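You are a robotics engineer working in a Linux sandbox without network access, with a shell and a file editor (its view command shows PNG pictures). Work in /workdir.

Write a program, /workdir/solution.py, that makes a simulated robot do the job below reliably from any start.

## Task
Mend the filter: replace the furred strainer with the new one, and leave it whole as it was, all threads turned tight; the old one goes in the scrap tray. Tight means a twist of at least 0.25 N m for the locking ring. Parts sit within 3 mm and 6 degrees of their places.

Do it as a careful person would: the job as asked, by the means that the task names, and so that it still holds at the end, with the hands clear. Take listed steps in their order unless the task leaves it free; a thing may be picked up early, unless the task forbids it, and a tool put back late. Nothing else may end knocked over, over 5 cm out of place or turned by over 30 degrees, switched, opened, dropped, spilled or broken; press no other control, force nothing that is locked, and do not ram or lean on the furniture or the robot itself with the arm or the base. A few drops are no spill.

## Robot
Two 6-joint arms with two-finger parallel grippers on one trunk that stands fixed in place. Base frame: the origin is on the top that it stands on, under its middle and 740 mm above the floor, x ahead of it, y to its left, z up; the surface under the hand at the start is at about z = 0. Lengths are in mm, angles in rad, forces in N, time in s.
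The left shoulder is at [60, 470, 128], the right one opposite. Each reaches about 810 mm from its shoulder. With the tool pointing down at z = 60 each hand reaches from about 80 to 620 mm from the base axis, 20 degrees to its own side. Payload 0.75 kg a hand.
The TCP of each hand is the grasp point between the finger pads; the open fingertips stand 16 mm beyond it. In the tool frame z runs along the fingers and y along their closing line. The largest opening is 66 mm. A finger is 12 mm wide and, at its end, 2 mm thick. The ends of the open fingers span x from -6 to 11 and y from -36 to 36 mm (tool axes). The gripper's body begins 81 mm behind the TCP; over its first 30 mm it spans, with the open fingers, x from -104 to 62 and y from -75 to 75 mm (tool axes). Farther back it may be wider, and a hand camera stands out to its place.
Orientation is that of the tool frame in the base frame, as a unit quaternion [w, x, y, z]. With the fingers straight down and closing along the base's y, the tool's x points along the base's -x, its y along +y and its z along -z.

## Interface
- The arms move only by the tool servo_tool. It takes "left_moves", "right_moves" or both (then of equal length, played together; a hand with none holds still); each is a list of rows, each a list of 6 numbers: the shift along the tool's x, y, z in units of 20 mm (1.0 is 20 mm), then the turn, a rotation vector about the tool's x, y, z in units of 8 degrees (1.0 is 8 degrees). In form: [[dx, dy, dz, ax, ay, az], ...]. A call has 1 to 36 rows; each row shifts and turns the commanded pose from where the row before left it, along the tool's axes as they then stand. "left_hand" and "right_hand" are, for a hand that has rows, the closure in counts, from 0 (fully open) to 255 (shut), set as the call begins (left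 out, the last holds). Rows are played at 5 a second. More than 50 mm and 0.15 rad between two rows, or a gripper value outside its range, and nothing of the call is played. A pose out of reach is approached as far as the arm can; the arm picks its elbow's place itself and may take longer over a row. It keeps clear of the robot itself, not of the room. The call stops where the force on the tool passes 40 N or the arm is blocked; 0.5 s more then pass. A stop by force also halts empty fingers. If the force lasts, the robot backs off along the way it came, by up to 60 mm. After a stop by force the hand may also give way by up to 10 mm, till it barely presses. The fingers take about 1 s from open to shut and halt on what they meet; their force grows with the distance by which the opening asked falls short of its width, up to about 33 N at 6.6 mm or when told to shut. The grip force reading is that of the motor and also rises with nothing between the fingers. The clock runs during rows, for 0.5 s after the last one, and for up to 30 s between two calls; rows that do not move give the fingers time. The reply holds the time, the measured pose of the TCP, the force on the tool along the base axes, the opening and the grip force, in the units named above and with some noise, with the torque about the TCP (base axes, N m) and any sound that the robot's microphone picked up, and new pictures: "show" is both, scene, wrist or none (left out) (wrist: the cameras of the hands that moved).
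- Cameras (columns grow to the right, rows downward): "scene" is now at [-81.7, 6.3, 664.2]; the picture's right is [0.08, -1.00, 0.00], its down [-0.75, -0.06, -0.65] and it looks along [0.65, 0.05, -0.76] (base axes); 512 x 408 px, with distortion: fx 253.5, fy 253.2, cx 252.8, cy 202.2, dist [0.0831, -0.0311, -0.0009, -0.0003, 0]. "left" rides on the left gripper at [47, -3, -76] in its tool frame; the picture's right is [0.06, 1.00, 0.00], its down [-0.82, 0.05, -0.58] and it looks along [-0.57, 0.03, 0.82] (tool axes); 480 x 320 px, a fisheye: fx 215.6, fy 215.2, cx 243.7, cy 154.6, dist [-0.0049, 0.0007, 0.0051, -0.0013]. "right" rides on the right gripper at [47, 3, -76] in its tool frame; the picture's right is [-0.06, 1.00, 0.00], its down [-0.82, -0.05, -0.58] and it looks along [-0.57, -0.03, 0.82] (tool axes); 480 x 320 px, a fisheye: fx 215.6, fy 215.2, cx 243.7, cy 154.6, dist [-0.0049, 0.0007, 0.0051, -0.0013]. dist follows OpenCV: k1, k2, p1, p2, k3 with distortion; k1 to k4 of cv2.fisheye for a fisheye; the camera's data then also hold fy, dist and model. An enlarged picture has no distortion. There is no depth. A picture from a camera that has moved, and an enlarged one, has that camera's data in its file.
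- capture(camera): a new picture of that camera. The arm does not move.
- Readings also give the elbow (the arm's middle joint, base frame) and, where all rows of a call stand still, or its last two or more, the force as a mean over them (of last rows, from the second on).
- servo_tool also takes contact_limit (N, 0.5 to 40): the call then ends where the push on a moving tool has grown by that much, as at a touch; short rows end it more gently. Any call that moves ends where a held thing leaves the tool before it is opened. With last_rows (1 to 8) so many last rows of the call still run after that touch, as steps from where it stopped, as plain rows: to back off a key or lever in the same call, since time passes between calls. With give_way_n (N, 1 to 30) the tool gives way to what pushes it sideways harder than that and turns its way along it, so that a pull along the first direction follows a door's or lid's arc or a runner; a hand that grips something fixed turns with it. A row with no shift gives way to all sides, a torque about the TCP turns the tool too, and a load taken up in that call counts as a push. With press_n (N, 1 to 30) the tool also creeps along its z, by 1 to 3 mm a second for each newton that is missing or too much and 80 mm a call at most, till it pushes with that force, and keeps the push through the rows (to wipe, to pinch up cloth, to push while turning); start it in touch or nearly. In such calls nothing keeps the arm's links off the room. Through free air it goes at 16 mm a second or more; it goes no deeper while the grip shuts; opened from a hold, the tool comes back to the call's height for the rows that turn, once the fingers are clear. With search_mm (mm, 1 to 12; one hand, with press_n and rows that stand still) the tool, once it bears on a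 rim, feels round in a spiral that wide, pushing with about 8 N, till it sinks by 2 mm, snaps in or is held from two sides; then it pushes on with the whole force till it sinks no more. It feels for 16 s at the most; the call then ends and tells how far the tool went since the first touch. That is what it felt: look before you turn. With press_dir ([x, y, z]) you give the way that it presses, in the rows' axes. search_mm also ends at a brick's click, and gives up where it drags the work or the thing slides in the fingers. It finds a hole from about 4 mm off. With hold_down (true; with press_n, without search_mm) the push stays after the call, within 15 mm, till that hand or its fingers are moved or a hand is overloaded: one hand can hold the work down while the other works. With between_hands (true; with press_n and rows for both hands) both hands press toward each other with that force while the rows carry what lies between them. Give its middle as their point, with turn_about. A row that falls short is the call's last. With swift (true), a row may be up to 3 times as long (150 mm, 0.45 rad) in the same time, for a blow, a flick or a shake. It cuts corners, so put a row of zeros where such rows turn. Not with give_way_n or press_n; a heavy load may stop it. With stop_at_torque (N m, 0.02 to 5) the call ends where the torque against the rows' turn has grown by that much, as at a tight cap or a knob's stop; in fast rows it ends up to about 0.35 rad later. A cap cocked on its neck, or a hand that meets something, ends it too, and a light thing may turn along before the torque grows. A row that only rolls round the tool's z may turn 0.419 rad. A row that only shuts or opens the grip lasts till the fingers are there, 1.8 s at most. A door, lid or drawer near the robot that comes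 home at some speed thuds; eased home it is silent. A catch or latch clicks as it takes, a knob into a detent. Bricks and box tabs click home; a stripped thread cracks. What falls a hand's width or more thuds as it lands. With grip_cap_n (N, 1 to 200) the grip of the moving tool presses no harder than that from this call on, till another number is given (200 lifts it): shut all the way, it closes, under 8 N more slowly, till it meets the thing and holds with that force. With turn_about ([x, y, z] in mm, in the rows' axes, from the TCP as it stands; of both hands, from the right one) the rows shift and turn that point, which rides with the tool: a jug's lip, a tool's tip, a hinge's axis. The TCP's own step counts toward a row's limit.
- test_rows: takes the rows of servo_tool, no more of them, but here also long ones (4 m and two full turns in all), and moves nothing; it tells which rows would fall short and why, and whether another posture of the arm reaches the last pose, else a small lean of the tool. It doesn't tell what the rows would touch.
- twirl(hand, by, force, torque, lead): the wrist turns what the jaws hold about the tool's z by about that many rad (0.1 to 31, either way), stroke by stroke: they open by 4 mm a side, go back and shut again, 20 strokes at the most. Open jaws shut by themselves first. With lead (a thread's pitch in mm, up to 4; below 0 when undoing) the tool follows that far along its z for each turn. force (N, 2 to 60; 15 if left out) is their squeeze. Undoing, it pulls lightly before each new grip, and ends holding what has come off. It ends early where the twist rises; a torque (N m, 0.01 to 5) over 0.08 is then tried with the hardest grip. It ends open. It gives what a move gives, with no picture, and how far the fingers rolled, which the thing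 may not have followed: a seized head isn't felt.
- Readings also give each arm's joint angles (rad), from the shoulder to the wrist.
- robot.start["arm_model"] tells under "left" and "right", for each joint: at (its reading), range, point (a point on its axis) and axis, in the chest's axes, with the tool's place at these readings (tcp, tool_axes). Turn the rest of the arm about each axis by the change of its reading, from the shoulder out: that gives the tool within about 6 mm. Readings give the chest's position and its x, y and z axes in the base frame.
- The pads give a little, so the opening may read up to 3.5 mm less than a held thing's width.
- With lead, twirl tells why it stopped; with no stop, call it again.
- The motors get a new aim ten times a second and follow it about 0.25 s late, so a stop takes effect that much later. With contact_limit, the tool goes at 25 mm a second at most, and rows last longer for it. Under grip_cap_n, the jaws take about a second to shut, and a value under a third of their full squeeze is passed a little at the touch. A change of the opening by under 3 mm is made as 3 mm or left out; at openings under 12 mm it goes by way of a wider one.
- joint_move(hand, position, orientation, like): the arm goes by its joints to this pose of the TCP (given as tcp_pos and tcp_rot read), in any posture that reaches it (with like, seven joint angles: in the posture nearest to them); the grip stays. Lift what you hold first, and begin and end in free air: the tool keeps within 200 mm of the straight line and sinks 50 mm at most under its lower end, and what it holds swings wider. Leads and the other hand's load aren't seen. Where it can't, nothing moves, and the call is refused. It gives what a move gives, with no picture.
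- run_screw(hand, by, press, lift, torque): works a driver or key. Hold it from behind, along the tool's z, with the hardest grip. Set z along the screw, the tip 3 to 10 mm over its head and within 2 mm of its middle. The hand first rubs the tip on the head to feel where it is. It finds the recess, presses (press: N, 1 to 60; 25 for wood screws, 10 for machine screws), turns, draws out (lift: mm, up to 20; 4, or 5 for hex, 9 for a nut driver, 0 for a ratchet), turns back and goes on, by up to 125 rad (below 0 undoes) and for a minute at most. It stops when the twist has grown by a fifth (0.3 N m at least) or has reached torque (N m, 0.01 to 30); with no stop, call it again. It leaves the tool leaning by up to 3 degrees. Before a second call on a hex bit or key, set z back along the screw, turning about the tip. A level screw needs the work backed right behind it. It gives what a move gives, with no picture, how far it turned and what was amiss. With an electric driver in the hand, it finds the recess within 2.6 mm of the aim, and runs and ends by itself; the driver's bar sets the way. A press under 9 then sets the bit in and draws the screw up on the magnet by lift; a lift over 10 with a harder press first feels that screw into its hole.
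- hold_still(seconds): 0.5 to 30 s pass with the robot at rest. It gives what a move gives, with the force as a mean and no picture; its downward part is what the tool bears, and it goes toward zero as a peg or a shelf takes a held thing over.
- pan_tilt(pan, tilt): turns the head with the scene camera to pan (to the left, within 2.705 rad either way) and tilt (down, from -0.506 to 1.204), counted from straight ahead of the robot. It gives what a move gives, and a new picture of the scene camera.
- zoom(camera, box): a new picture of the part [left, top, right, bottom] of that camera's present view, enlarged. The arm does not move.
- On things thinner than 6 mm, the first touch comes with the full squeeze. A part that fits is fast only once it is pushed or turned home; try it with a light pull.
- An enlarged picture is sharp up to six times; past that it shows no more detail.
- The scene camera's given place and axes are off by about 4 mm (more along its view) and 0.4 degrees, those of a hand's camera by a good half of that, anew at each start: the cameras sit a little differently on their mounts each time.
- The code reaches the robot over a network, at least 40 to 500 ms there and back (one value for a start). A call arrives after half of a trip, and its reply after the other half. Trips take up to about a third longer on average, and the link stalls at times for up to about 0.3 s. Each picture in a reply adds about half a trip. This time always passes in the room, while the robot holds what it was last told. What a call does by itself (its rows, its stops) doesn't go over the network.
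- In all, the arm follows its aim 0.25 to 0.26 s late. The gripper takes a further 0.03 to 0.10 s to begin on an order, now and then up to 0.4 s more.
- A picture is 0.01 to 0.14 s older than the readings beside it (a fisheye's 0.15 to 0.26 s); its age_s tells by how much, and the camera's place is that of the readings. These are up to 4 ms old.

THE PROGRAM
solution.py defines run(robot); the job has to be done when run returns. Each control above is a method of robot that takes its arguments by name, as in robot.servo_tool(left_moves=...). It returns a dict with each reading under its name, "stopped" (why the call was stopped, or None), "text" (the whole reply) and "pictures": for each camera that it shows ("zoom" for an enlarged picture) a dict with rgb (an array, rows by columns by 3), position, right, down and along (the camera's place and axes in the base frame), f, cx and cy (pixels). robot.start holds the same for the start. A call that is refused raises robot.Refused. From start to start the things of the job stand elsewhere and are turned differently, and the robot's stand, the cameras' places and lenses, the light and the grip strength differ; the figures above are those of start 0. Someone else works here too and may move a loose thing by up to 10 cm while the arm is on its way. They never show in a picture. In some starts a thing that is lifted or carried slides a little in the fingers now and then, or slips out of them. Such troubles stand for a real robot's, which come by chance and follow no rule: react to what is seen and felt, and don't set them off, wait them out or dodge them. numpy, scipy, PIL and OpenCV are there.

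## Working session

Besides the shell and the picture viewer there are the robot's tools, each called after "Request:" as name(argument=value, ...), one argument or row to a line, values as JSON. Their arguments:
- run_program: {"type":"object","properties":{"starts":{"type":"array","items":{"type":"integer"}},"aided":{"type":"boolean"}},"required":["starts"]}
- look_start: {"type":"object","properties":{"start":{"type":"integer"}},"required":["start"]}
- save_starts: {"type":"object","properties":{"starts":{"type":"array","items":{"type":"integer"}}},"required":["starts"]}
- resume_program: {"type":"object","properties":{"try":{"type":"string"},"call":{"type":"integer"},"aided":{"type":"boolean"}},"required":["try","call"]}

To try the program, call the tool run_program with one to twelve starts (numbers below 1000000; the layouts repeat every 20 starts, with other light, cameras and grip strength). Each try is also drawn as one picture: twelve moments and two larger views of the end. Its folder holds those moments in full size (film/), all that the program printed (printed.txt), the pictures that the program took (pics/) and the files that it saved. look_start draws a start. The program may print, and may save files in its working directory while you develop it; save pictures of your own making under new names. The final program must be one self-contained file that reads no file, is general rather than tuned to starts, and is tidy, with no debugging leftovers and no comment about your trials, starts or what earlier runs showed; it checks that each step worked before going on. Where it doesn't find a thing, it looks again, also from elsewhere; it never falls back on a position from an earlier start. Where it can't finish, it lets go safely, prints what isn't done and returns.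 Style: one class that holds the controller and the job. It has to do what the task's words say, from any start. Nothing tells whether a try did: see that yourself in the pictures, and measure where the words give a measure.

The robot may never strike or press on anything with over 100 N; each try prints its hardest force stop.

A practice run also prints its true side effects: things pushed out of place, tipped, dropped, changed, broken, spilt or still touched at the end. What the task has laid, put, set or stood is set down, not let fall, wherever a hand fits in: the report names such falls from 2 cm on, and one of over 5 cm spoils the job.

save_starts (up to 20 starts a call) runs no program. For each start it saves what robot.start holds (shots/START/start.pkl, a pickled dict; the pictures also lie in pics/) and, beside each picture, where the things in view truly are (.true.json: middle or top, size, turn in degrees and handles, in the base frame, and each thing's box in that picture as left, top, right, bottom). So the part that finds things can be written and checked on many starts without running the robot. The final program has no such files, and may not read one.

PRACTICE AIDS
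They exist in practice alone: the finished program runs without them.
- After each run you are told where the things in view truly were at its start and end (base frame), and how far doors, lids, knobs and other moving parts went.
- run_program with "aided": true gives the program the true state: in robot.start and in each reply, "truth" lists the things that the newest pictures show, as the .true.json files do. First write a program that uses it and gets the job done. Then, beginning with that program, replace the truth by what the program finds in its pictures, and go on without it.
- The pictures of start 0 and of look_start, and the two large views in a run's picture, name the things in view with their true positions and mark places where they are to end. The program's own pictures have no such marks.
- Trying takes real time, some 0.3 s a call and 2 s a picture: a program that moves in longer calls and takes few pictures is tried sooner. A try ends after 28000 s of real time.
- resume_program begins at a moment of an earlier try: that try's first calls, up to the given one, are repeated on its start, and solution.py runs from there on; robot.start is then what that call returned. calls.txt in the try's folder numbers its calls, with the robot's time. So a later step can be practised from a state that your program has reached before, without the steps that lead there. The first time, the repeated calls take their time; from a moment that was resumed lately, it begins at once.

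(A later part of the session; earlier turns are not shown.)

View /tmp/a.png

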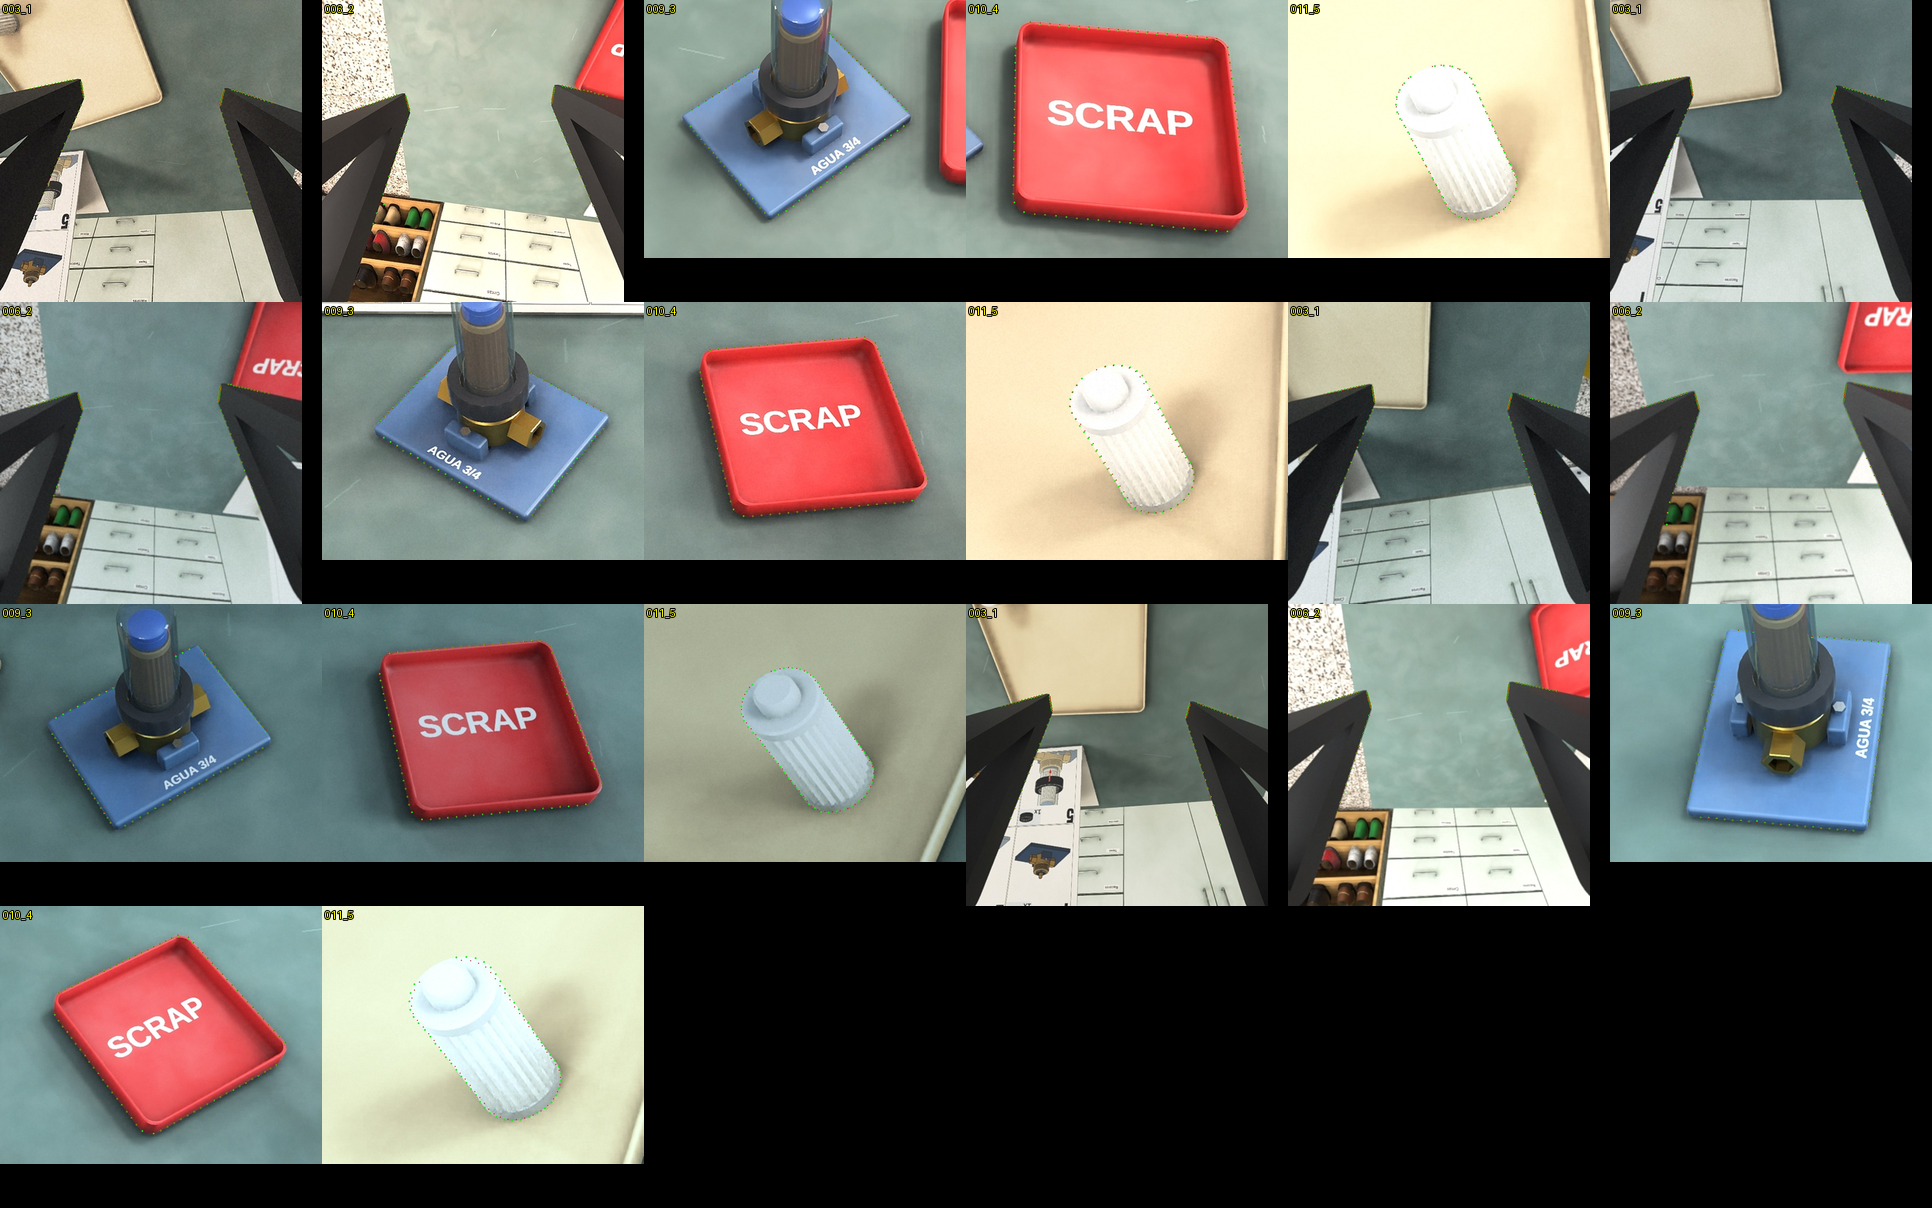

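View /tmp/b.png

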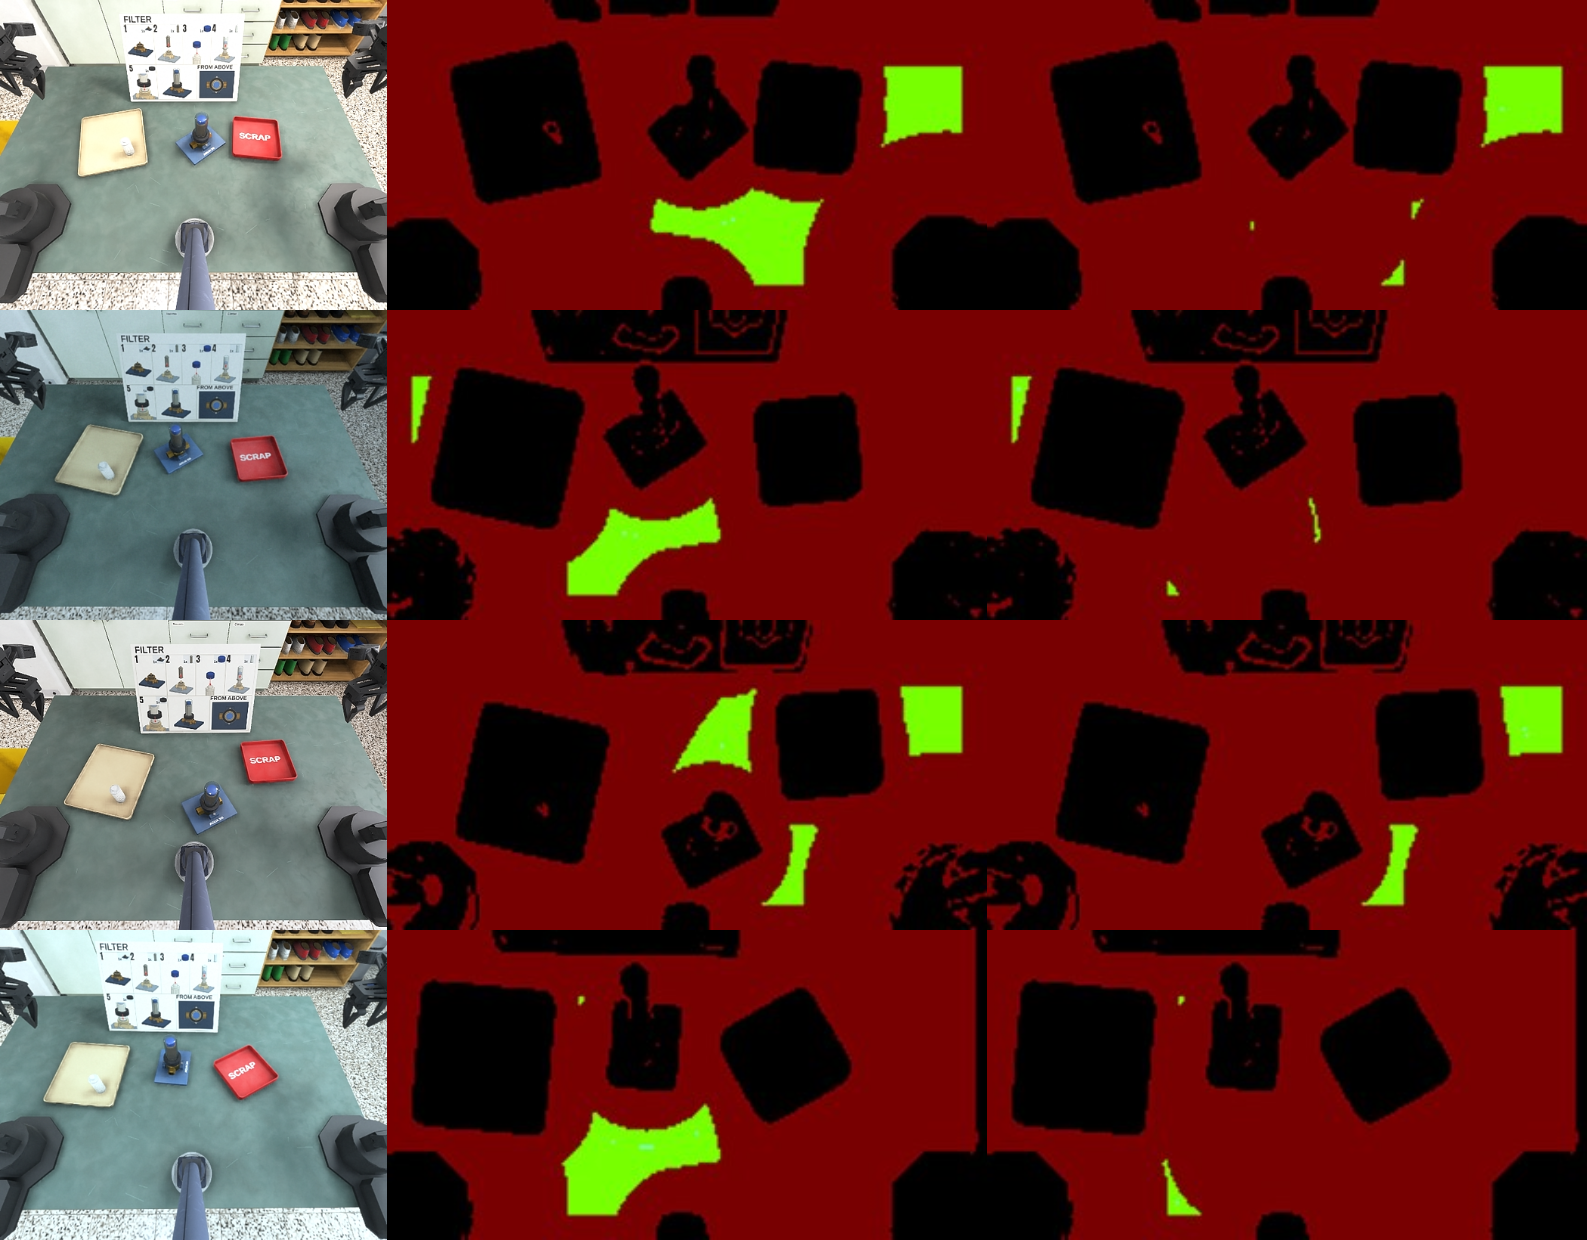

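```bash
cd /workdir && wc -l dev/main.py dev/dbg2.py && cat dev/build.sh && sed -n 1,420p dev/main.py
```

```text
  952 dev/main.py
   66 dev/dbg2.py
 1018 total
#!/bin/bash
# build.sh [RUN/cN|-] [last]   dev build ;  build.sh final
cd /workdir
if [ "$1" = final ]; then grep -v '# DEBUG$' dev/main.py > solution.py; exit; fi
F=None; [ -n "$1" ] && [ "$1" != - ] && F="'$1'"
{ cat dev/main.py; echo "FROM = $F; LAST = ${2:-None}"; cat dev/dbg2.py; } > solution.py
"""Replaces the strainer of a water filter.

The filter is taken apart from the top (ring, bowl, cap, strainer) and built up again in the
leaflet's order. Things are found by fitting their outlines to pictures; the same fits keep the
arms calibrated against the filter's head. Lengths are in mm, angles in rad, forces in N.
"""
from collections import namedtuple

import cv2
import numpy as np
from scipy.ndimage import gaussian_filter1d
from scipy.spatial.transform import Rotation

HANDS = ("left", "right")
JOINTS = [0, 1, 3, 4, 5, 6]
UP = np.array([0.0, 0.0, 1.0])
POINTING_DOWN = np.diag([-1.0, 1.0, -1.0])
FRICTION_LAG = np.array([5.0, 12.0, 9.0, 2.0, 2.0, 2.0]) * 1e-3
GRIP_POINT = np.array([3.0, 0.0, 11.0])
FINGER_EDGES = (((7.0, -0.16, 16.05), (-0.5, -0.22, 15.96), (0, -1, 0)),
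                ((-3.0, 0.16, 12.3), (-18.6, 4.53, -30.0), (0, -1, 0)),
                ((12.3, 11.02, -5.0), (8.6, 2.64, 14.0), (1, 0, 0)))
FINGER_HULL = np.array([[-3, -1, 17], [10, -1, 17], [10, 4, 17], [-3, 4, 17],
                        [-27, 5, -50], [20, 5, -50], [22, 36, -50], [-27, 36, -50]], float)
WORKSPACE = np.array([[60.0, -480.0], [500.0, 480.0]])
SLOT = {"left": slice(0, 6), "right": slice(6, 12), "head": slice(12, 15)}
TRAVEL_HEIGHT = 190.0

# A shape is a list of upright pieces: cylinders (size is the radius) or boxes (half the sides).
# A piece without a tint only hides what lies behind it.
Piece = namedtuple("Piece", "tint size low high")
PLATE = [Piece("blue", (70, 55), 0, 10), Piece(None, 30, 10, 50)]
SCRAP_TRAY = [Piece("red", (80, 80), 0, 25)]
RING = [Piece("dark", 28.7, 0, 19)]
GLASS = [Piece("glass", 19.5, 10, 97.5)]
STUB = Piece(None, 8.5, 70, 78)

# grip: where it is held; width: the opening there; seat: its height on the head; entry: the
# height from which it is guided by what is under it.
Part = namedtuple("Part", "shape grip width seat entry")
PARTS = {"bowl": Part(RING + GLASS, 65, 38.4, 54, 152),
         "cap": Part([Piece("blue", 13, 0, 15)], 10, 24.5, 128, 136),
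         "old strainer": Part([Piece("rust", 14.7, 0, 70), STUB], 58, 28.5, 58, 71),
         "new strainer": Part([Piece("white", 14.7, 0, 70), STUB], 58, 28.5, 58, 71)}

RING_LEAN, RING_SWING, RING_GRIP, RING_WIDTH = 0.61, 0.9, 12.5, 56.7
RING_TIGHT, RING_FREE, RING_HANG, PITCH = 45.0, 51.0, 9.0, 2.0
TWIST_AIM, TWIST_ENOUGH = 0.45, 0.32

inverse = np.linalg.inv


def turn(vector):
    return cv2.Rodrigues(np.asarray(vector, float))[0]


def unit(v):
    return v / np.linalg.norm(v, axis=-1, keepdims=True)


def frame(position=(0, 0, 0), axes=np.eye(3)):
    pose = np.eye(4)
    pose[:3, :3], pose[:3, 3] = axes, position
    return pose


def moved(pose, points):
    return np.asarray(points, float) @ pose[:3, :3].T + pose[:3, 3]


def nudged(pose, change):
    """The pose shifted by change[:3] and turned by change[3:] in its own axes."""
    return pose @ frame(change[:3], turn(change[3:]))


def gap(a, b):
    """Shift and turn, in outer axes, that lead from pose a to pose b."""
    return np.r_[b[:3, 3] - a[:3, 3], Rotation.from_matrix(b[:3, :3] @ a[:3, :3].T).as_rotvec()]


def tilt_of(pose):
    return np.arccos(np.clip(pose[2, 2], -1, 1))


def grip_frame(lean):
    """The upright frame between the fingertips of a leaning tool, in the tool's axes."""
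    return frame(GRIP_POINT, (turn([0, -lean, 0]) @ POINTING_DOWN).T)


def variances(*deviations):
    return np.diag(np.square(deviations, dtype=float))


def camera_pose(picture):
    axes = np.array([picture["right"], picture["down"], picture["along"]], float).T
    return frame(picture["position"], Rotation.from_matrix(axes).as_matrix())


def project(picture, points):
    """Pixels of points that are given in the camera's axes."""
    x, y, z = np.moveaxis(points, -1, 0)
    k = picture.get("dist")
    if picture.get("model") == "fisheye":
        r = np.hypot(x, y) + 1e-9
        t = np.arctan2(r, z)
        g = t * np.polyval([k[3], k[2], k[1], k[0], 1], t * t) / r
        a, b = x * g, y * g
    else:
        a, b = x / np.maximum(z, 1.0), y / np.maximum(z, 1.0)
        if k is not None:
            g = np.polyval([k[4], k[1], k[0], 1], np.minimum(a * a + b * b, 2.5))
            a, b = a * g, b * g
    return np.stack([a * picture["f"] + picture["cx"], b * picture.get("fy", picture["f"]) + picture["cy"]], -1)


def in_view(picture, pixels, margin=0):
    return ((pixels >= margin) & (pixels <= np.array(picture["rgb"].shape[1::-1]) - 1 - margin)).all(-1)


def sample(image, pixels):
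    return cv2.remap(image, pixels.astype(np.float32), None, cv2.INTER_LINEAR, borderMode=cv2.BORDER_REPLICATE)


def log_colours(picture):
    return np.log(cv2.GaussianBlur(picture["rgb"].astype(np.float32), (0, 0), 0.7) + 20)


def tinted(picture, tint):
    """A picture in which things of that tint are brighter than what surrounds them."""
    r, g, b = np.moveaxis(log_colours(picture), 2, 0)
    light = (r + g + b) / 3
    return {"blue": lambda: np.maximum(b - (g + r) / 2, -0.1),
            "glass": lambda: np.clip(b - r, -0.1, 0.3) - 0.3 * light,
            "red": lambda: np.maximum(r - g, 0.2),
            "rust": lambda: np.clip(r - g, -0.1, 0.35) + np.clip(g - b, 0.1, 0.35),
            "white": lambda: 0.5 * np.minimum(np.minimum(r, g), b) - np.clip(r - b + 0.05, 0, 0.4),
            "dark": lambda: -0.4 * light - np.clip(2 * g - r - b, -0.05, 0.2) - 0.5 * np.clip(b - r - 0.1, 0, 0.4),
            "black": lambda: -0.5 * light}[tint]()


def raised(shape, height):
    return [piece._replace(low=piece.low + height, high=piece.high + height) for piece in shape]


def hull_points(shape, margin=0.0):
    points = []
    for piece in shape:
        if np.isscalar(piece.size):
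            angle = np.arange(12) * np.pi / 6
            rim = np.c_[np.cos(angle), np.sin(angle)] * (piece.size + margin)
        else:
            rim = np.array([[1, 1], [1, -1], [-1, -1], [-1, 1]]) * np.add(piece.size, margin)
        points += [np.c_[rim, np.full(len(rim), z)] for z in (piece.low, piece.high)]
    return np.concatenate(points)


def box_outline(piece, eye, n=20, rounding=2.0):
    """Rows of (point, tangent, outward normal) along the silhouette of a flat box."""
    sides = []
    for axis, sign in ((0, 1), (0, -1), (1, 1), (1, -1)):
        out, along = sign * np.eye(3)[axis], np.eye(3)[1 - axis]
        near = eye @ out > piece.size[axis]
        line = out * (piece.size[axis] - rounding) + UP * (piece.low + rounding if near else piece.high - rounding)
        line = line + np.linspace(-1, 1, n)[:, None] * along * (piece.size[1 - axis] - 8)
        normal = unit(np.cross(along, line - eye))
        normal *= np.sign(normal @ (out - UP if near else out + UP))[:, None]
        sides.append(np.stack([line + rounding * normal, np.tile(along, (n, 1)), normal], 1))
    return np.concatenate(sides)


def cylinder_outline(piece, eye, n=14):
    """Rows of (point, tangent, outward normal) along the silhouette of a cylinder."""
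    toward = np.arctan2(eye[1], eye[0])
    half = np.arccos(min(1.0, piece.size / np.hypot(eye[0], eye[1])))
    spread = np.linspace(-0.93, 0.93, n)
    near, far = toward + half * spread, toward + np.pi + (np.pi - half) * spread
    heights = (piece.low + piece.high + spread * (piece.high - piece.low)) / 2
    strokes = [(near if eye[2] > piece.low else far, piece.low, True), (far if eye[2] > piece.high else near, piece.high, True),
               (np.full(n, toward - half), heights, False), (np.full(n, toward + half), heights, False)]
    rows = []
    for angle, z, is_rim in strokes:
        out = np.c_[np.cos(angle), np.sin(angle), np.zeros(n)]
        rows.append(np.stack([out * piece.size + np.outer(z, UP), np.cross(UP, out) if is_rim else out * 0 + UP, out], 1))
    return np.concatenate(rows)


def hidden(piece, eye, points):
    """Which points the cylinder hides from the eye."""
    ray = points - eye
    rise = np.where(np.abs(ray[:, 2]) < 1e-9, 1e-9, ray[:, 2])
    a, b = np.sort(np.clip([(piece.low + 0.1 - eye[2]) / rise, (piece.high - 0.1 - eye[2]) / rise], 0, 1), axis=0)
    t = np.clip(-(ray[:, :2] @ eye[:2]) / ((ray[:, :2] ** 2).sum(1) + 1e-9), a, b)
    return (b > a) & (np.linalg.norm(eye[:2] + t[:, None] * ray[:, :2], axis=1) < piece.size + 0.5)


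def outline(shape, eye):
    """The visible silhouette of a shape, as a list of (tint, rows)."""
    solid = [piece for piece in shape if np.isscalar(piece.size) and piece.tint != "glass"]
    strokes = []
    for piece in shape:
        if piece.tint:
            rows = (cylinder_outline if np.isscalar(piece.size) else box_outline)(piece, eye)
            for other in solid:
                if other is not piece:
                    rows = rows[~hidden(other, eye, rows[:, 0])]
            strokes.append((piece.tint, rows))
    return strokes


def find_edges(image, pixels, normals, reach):
    """How far along its normal from each pixel the tint (channel 3) falls off, and how steeply."""
    steps = np.arange(-reach - 3, reach + 3.01, 0.5)
    line = pixels[:, None] + steps[:, None] * normals[:, None]
    across = (normals[:, ::-1] * [-1, 1])[:, None]
    profile = np.mean([sample(image, line + side * across) for side in (-2, -1, 0, 1, 2)], axis=0)
    slope = 2 * gaussian_filter1d(profile, 2.0, axis=1, order=1)
    each = np.arange(len(pixels))
    best = 6 + (-slope[:, 6:-6, 3] / (1 + (steps[6:-6] / reach) ** 2)).argmax(1)
    fall = -slope[each, best, 3]
    contrast = np.linalg.norm(slope[..., :3], axis=2)
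    best = best - 3 + contrast[each[:, None], best[:, None] + np.arange(-3, 4)].argmax(1)
    a, b, c = (contrast[each, best + i] for i in (-1, 0, 1))
    return steps[best] + 0.25 * np.clip((a - c) / np.minimum(a - 2 * b + c, -1e-6), -1, 1), fall


def fit_outline(picture, pose, strokes_for, prior, reaches, blocked=None, change=np.zeros(6)):
    """Fit a thing's pose in the camera's axes, searching ever nearer to its outline.

    Returns the change of the pose, its covariance and the share of the outline that was found.
    """
    images, information, share = {}, inverse(prior), 0.0
    for reach in reaches:
        now = nudged(pose, change)
        found, wanted = [np.zeros((0, 8))], 0
        for tint, rows in strokes_for(inverse(now)[:3, 3]):
            at, ahead, out = (project(picture, moved(now, rows[:, 0] + 0.1 * d)) for d in (0, rows[:, 1], rows[:, 2]))
            normal = unit(ahead - at + 1e-12)[:, ::-1] * [-1, 1]
            normal *= np.sign(((out - at) * normal).sum(1))[:, None]
            keep = in_view(picture, at, 4)
            if blocked is not None:
                keep[keep] = ~blocked[at[keep, 1].astype(int), at[keep, 0].astype(int)]
            if not keep.any():
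                continue
            if tint not in images:
                images[tint] = np.dstack([picture["rgb"].astype(np.float32), tinted(picture, tint)])
            grain = moved(now, rows[keep, 0])[:, 2] / picture["f"]
            shift, fall = find_edges(images[tint], at[keep], normal[keep], max(2, round(reach / np.median(grain))))
            edges = np.c_[rows[keep, 0], normal[keep], at[keep] + shift[:, None] * normal[keep], grain]
            found.append(edges[fall > 0.008])
            wanted += keep.sum()
        found = np.concatenate(found)
        if len(found) < 10:
            return np.zeros(6), prior, 0.0

        def misses(y):
            offset = project(picture, moved(nudged(pose, y), found[:, :3])) - found[:, 5:7]
            return (offset * found[:, 3:5]).sum(1) * found[:, 7]

        tolerance = np.maximum(0.3, 0.6 * found[:, 7])
        for width in (1.0, 0.5, 0.25, 0.25, 0.25):
            miss = misses(change)
            slope = np.array([misses(change + 1e-4 * e) - miss for e in np.eye(6)]).T / 1e-4
            weight = 1 / (1 + (miss / np.maximum(tolerance, width * reach)) ** 2) ** 2 / (2 * tolerance) ** 2
            covariance = inverse(information + slope.T @ (slope * weight[:, None]))
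            change = change - covariance @ (information @ change + slope.T @ (weight * miss))
        share = (np.abs(misses(change)) < 2.5 * tolerance).sum() / wanted
    picture.setdefault("marks", []).append((project(picture, moved(nudged(pose, change), found[:, :3])), found[:, 5:7]))  # DEBUG
    return change, covariance, share


def scan(picture, pose, shape, spans, yaws=None):
    """The shift within spans (x, y) and the yaw at which the outline stands out best from its ground."""
    step = 4.0 if np.isscalar(shape[0].size) else 10.0
    cells = np.stack(np.meshgrid(*(np.arange(-span, span + 1, step) for span in spans)), -1).reshape(-1, 2)
    eye = inverse(pose)[:3, 3]
    tint, rows = outline(shape, eye)[0]
    image, rows = tinted(picture, tint), rows[::2]
    if yaws is None:
        yaws = [np.arctan2(eye[1] - cells[:, 1], eye[0] - cells[:, 0]) - np.arctan2(eye[1], eye[0])]
    best = (-np.inf, None)
    for yaw in yaws:
        yaw = np.broadcast_to(yaw, len(cells))
        values, seen = [], True
        for side in (-step, step):
            points = rows[:, 0] + side * rows[:, 2]
            flat = (points[:, 0] + 1j * points[:, 1]) * np.exp(1j * yaw)[:, None] + (cells @ [1, 1j])[:, None]
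            pixels = project(picture, moved(pose, np.stack([flat.real, flat.imag, flat.real * 0 + points[:, 2]], -1)))
            values.append(sample(image, pixels))
            seen = seen & in_view(picture, pixels)
        score = (np.tanh((values[0] - values[1]) / 0.15) * seen).mean(1)
        i = score.argmax()
        if score[i] > best[0]:
            best = (score[i], np.r_[cells[i], 0, 0, 0, yaw[i]])
    return best[1]


class FilterChange:
    """The controller of both arms and the job. A step that goes wrong raises RuntimeError."""

    def __init__(self, robot):
        self.robot = robot
        self.reading = start = robot.start
        self.lens = dict(start["pictures"])
        self.belief = np.zeros(15)
        self.spread = variances(*[0.03, 0.03, 0.03, 0.04, 0.04, 0.04] * 2, 5, 5, 0.012)
        self.arm, self.mount, self.guide, self.held = {}, {}, {}, {}
        self.aim, self.way, self.lag, self.doubt = {}, {}, {}, {}
        chest = frame(start["chest position"], np.array(start["chest axes"]).T)
        for hand in HANDS:
            model = start["arm_model"][hand]
            axes = Rotation.from_matrix(np.array(model["tool_axes"]).T).as_matrix()
            self.arm[hand] = dict(at=np.array(model["at"])[JOINTS], range=np.array(model["range"])[JOINTS],
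                                  point=moved(chest, np.array(model["point"])[JOINTS]),
                                  axis=unit(np.array(model["axis"])[JOINTS] @ chest[:3, :3].T),
                                  tool=chest @ frame(model["tcp"], axes))
            self.mount[hand] = inverse(self.read_pose(hand)) @ camera_pose(self.lens[hand])
            self.guide[hand], self.held[hand] = grip_frame(0), None
            self.aim[hand], self.way[hand] = self.joints(hand), np.zeros(6)
            self.lag[hand] = np.c_[np.zeros(6), FRICTION_LAG]
            self.doubt[hand] = np.array([variances(5e-3, 0.3 * lag) for lag in FRICTION_LAG])
        self.stack = ["old strainer", "cap", "bowl"]
        self.ring_height = RING_TIGHT
        self.places, self.spots, self.user = {}, {}, {}
        self.registered, self.active = set(), None

    # ---- kinematics ----

    def forward(self, hand, q):
        """The tool's pose at these joint angles, and its derivatives by them."""
        arm, pose, points, axes = self.arm[hand], np.eye(4), [], []
        for point, axis, angle in zip(arm["point"], arm["axis"], q - arm["at"]):
            points.append(moved(pose, point))
            axes.append(pose[:3, :3] @ axis)
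            step = turn(axis * angle)
            pose = pose @ frame(point - step @ point, step)
        pose = pose @ arm["tool"]
        return pose, np.r_[np.cross(axes, pose[:3, 3] - points).T, np.transpose(axes)]

    def backward(self, hand, goal, q):
        """Joint angles near q that give the pose."""
        weight = np.array([1, 1, 1, 200, 200, 200.0])
        for _ in range(60):
            pose, jacobian = self.forward(hand, q)
            miss, jacobian = gap(pose, goal) * weight, jacobian * weight[:, None]
            size = np.linalg.norm(miss)
            if size < 0.01:
                break
            step = np.linalg.solve(jacobian.T @ jacobian + np.eye(6) * (1 + size), jacobian.T @ miss)
            q = np.clip(q + step * min(1, 0.4 / np.abs(step).max()), *self.arm[hand]["range"].T)
        if size > 2:
            raise RuntimeError("the %s arm cannot reach %s" % (hand, goal[:3, 3].round()))
        return q

    def read_pose(self, hand):
        w, x, y, z = self.reading[hand + "_tcp_rot"]
        return frame(self.reading[hand + "_tcp_pos"], Rotation.from_quat([x, y, z, w]).as_matrix())

    def joints(self, hand):
        """The calibrated joint angles; the finer reading of the TCP makes up for their rounding."""
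        q = np.array(self.reading[hand + "_joint angles"])[JOINTS]
        pose, jacobian = self.forward(hand, q)
        jacobian, miss = jacobian[:3], self.read_pose(hand)[:3, 3] - pose[:3, 3]
        return q + jacobian.T @ np.linalg.solve(jacobian @ jacobian.T + np.eye(3) * 5e3, miss) + self.belief[SLOT[hand]]

    def pose(self, hand):
        return self.forward(hand, self.joints(hand))[0]

    def point(self, hand):
        """Where the guided point is: between the fingertips, or at the foot of the held part."""
        return (self.pose(hand) @ self.guide[hand])[:3, 3]

    def force(self, hand):
        return np.array(self.reading[hand + "_contact_force"])

    def outward(self, hand, place):
        return np.asarray(place)[..., :2] - self.arm[hand]["point"][0, :2]

    def station(self, hand, place, swing=0.0):
        """The tool's pose that has the guided frame upright at the place, facing away from the shoulder."""
        x, y = self.outward(hand, place)
        return frame(place, turn(UP * (np.arctan2(y, x) + swing))) @ inverse(self.guide[hand])

    def nearest_hand(self, *places):
        return min(HANDS, key=lambda hand: max(np.linalg.norm(self.outward(hand, place)) for place in places))

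    def lean_for(self, hand, height, *places):
        """The least lean with which the arm reaches over the places without stretching."""
        distance = max(np.linalg.norm(self.outward(hand, place)) for place in places)
        leans = np.arange(0.35, 0.9, 0.03)
        span = np.hypot(distance - 211 * np.sin(leans), height + 211 * np.cos(leans) - self.arm[hand]["point"][1, 2])
        return leans[np.maximum(span, 560).argmin()]

    # ---- motion ----

    def call(self, name, **arguments):
        reply = getattr(self.robot, name)(**arguments)
        if "left_tcp_pos" in reply:
            self.reading = reply
        return reply

    def rows_to(self, hand, aims):
        rows, q = [], self.aim[hand]
        pose = self.forward(hand, q)[0]
        for aim in aims:
            span = gap(pose, self.forward(hand, aim)[0])
            n = 1 + int(max(np.linalg.norm(span[:3]) / 40, np.linalg.norm(span[3:]) / 0.13, np.abs(aim - q).max() / 0.2))
            for i in range(1, n + 1):
                last, pose = pose, self.forward(hand, q + (aim - q) * i / n)[0]
                step = gap(np.eye(4), inverse(last) @ pose)
                rows.append(np.r_[step[:3] / 20, step[3:] / np.radians(8)].tolist())
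            q = aim
        self.aim[hand] = q
        return rows

    def send(self, hand, rows, **options):
        """Play the rows. Returns why they were stopped, if they were."""
        for i in range(0, len(rows), 36):
            stopped = self.call("servo_tool", **{hand + "_moves": rows[i:i + 36]}, **options)["stopped"]
            if stopped:
                self.aim[hand] = self.joints(hand) - self.belief[SLOT[hand]]
```

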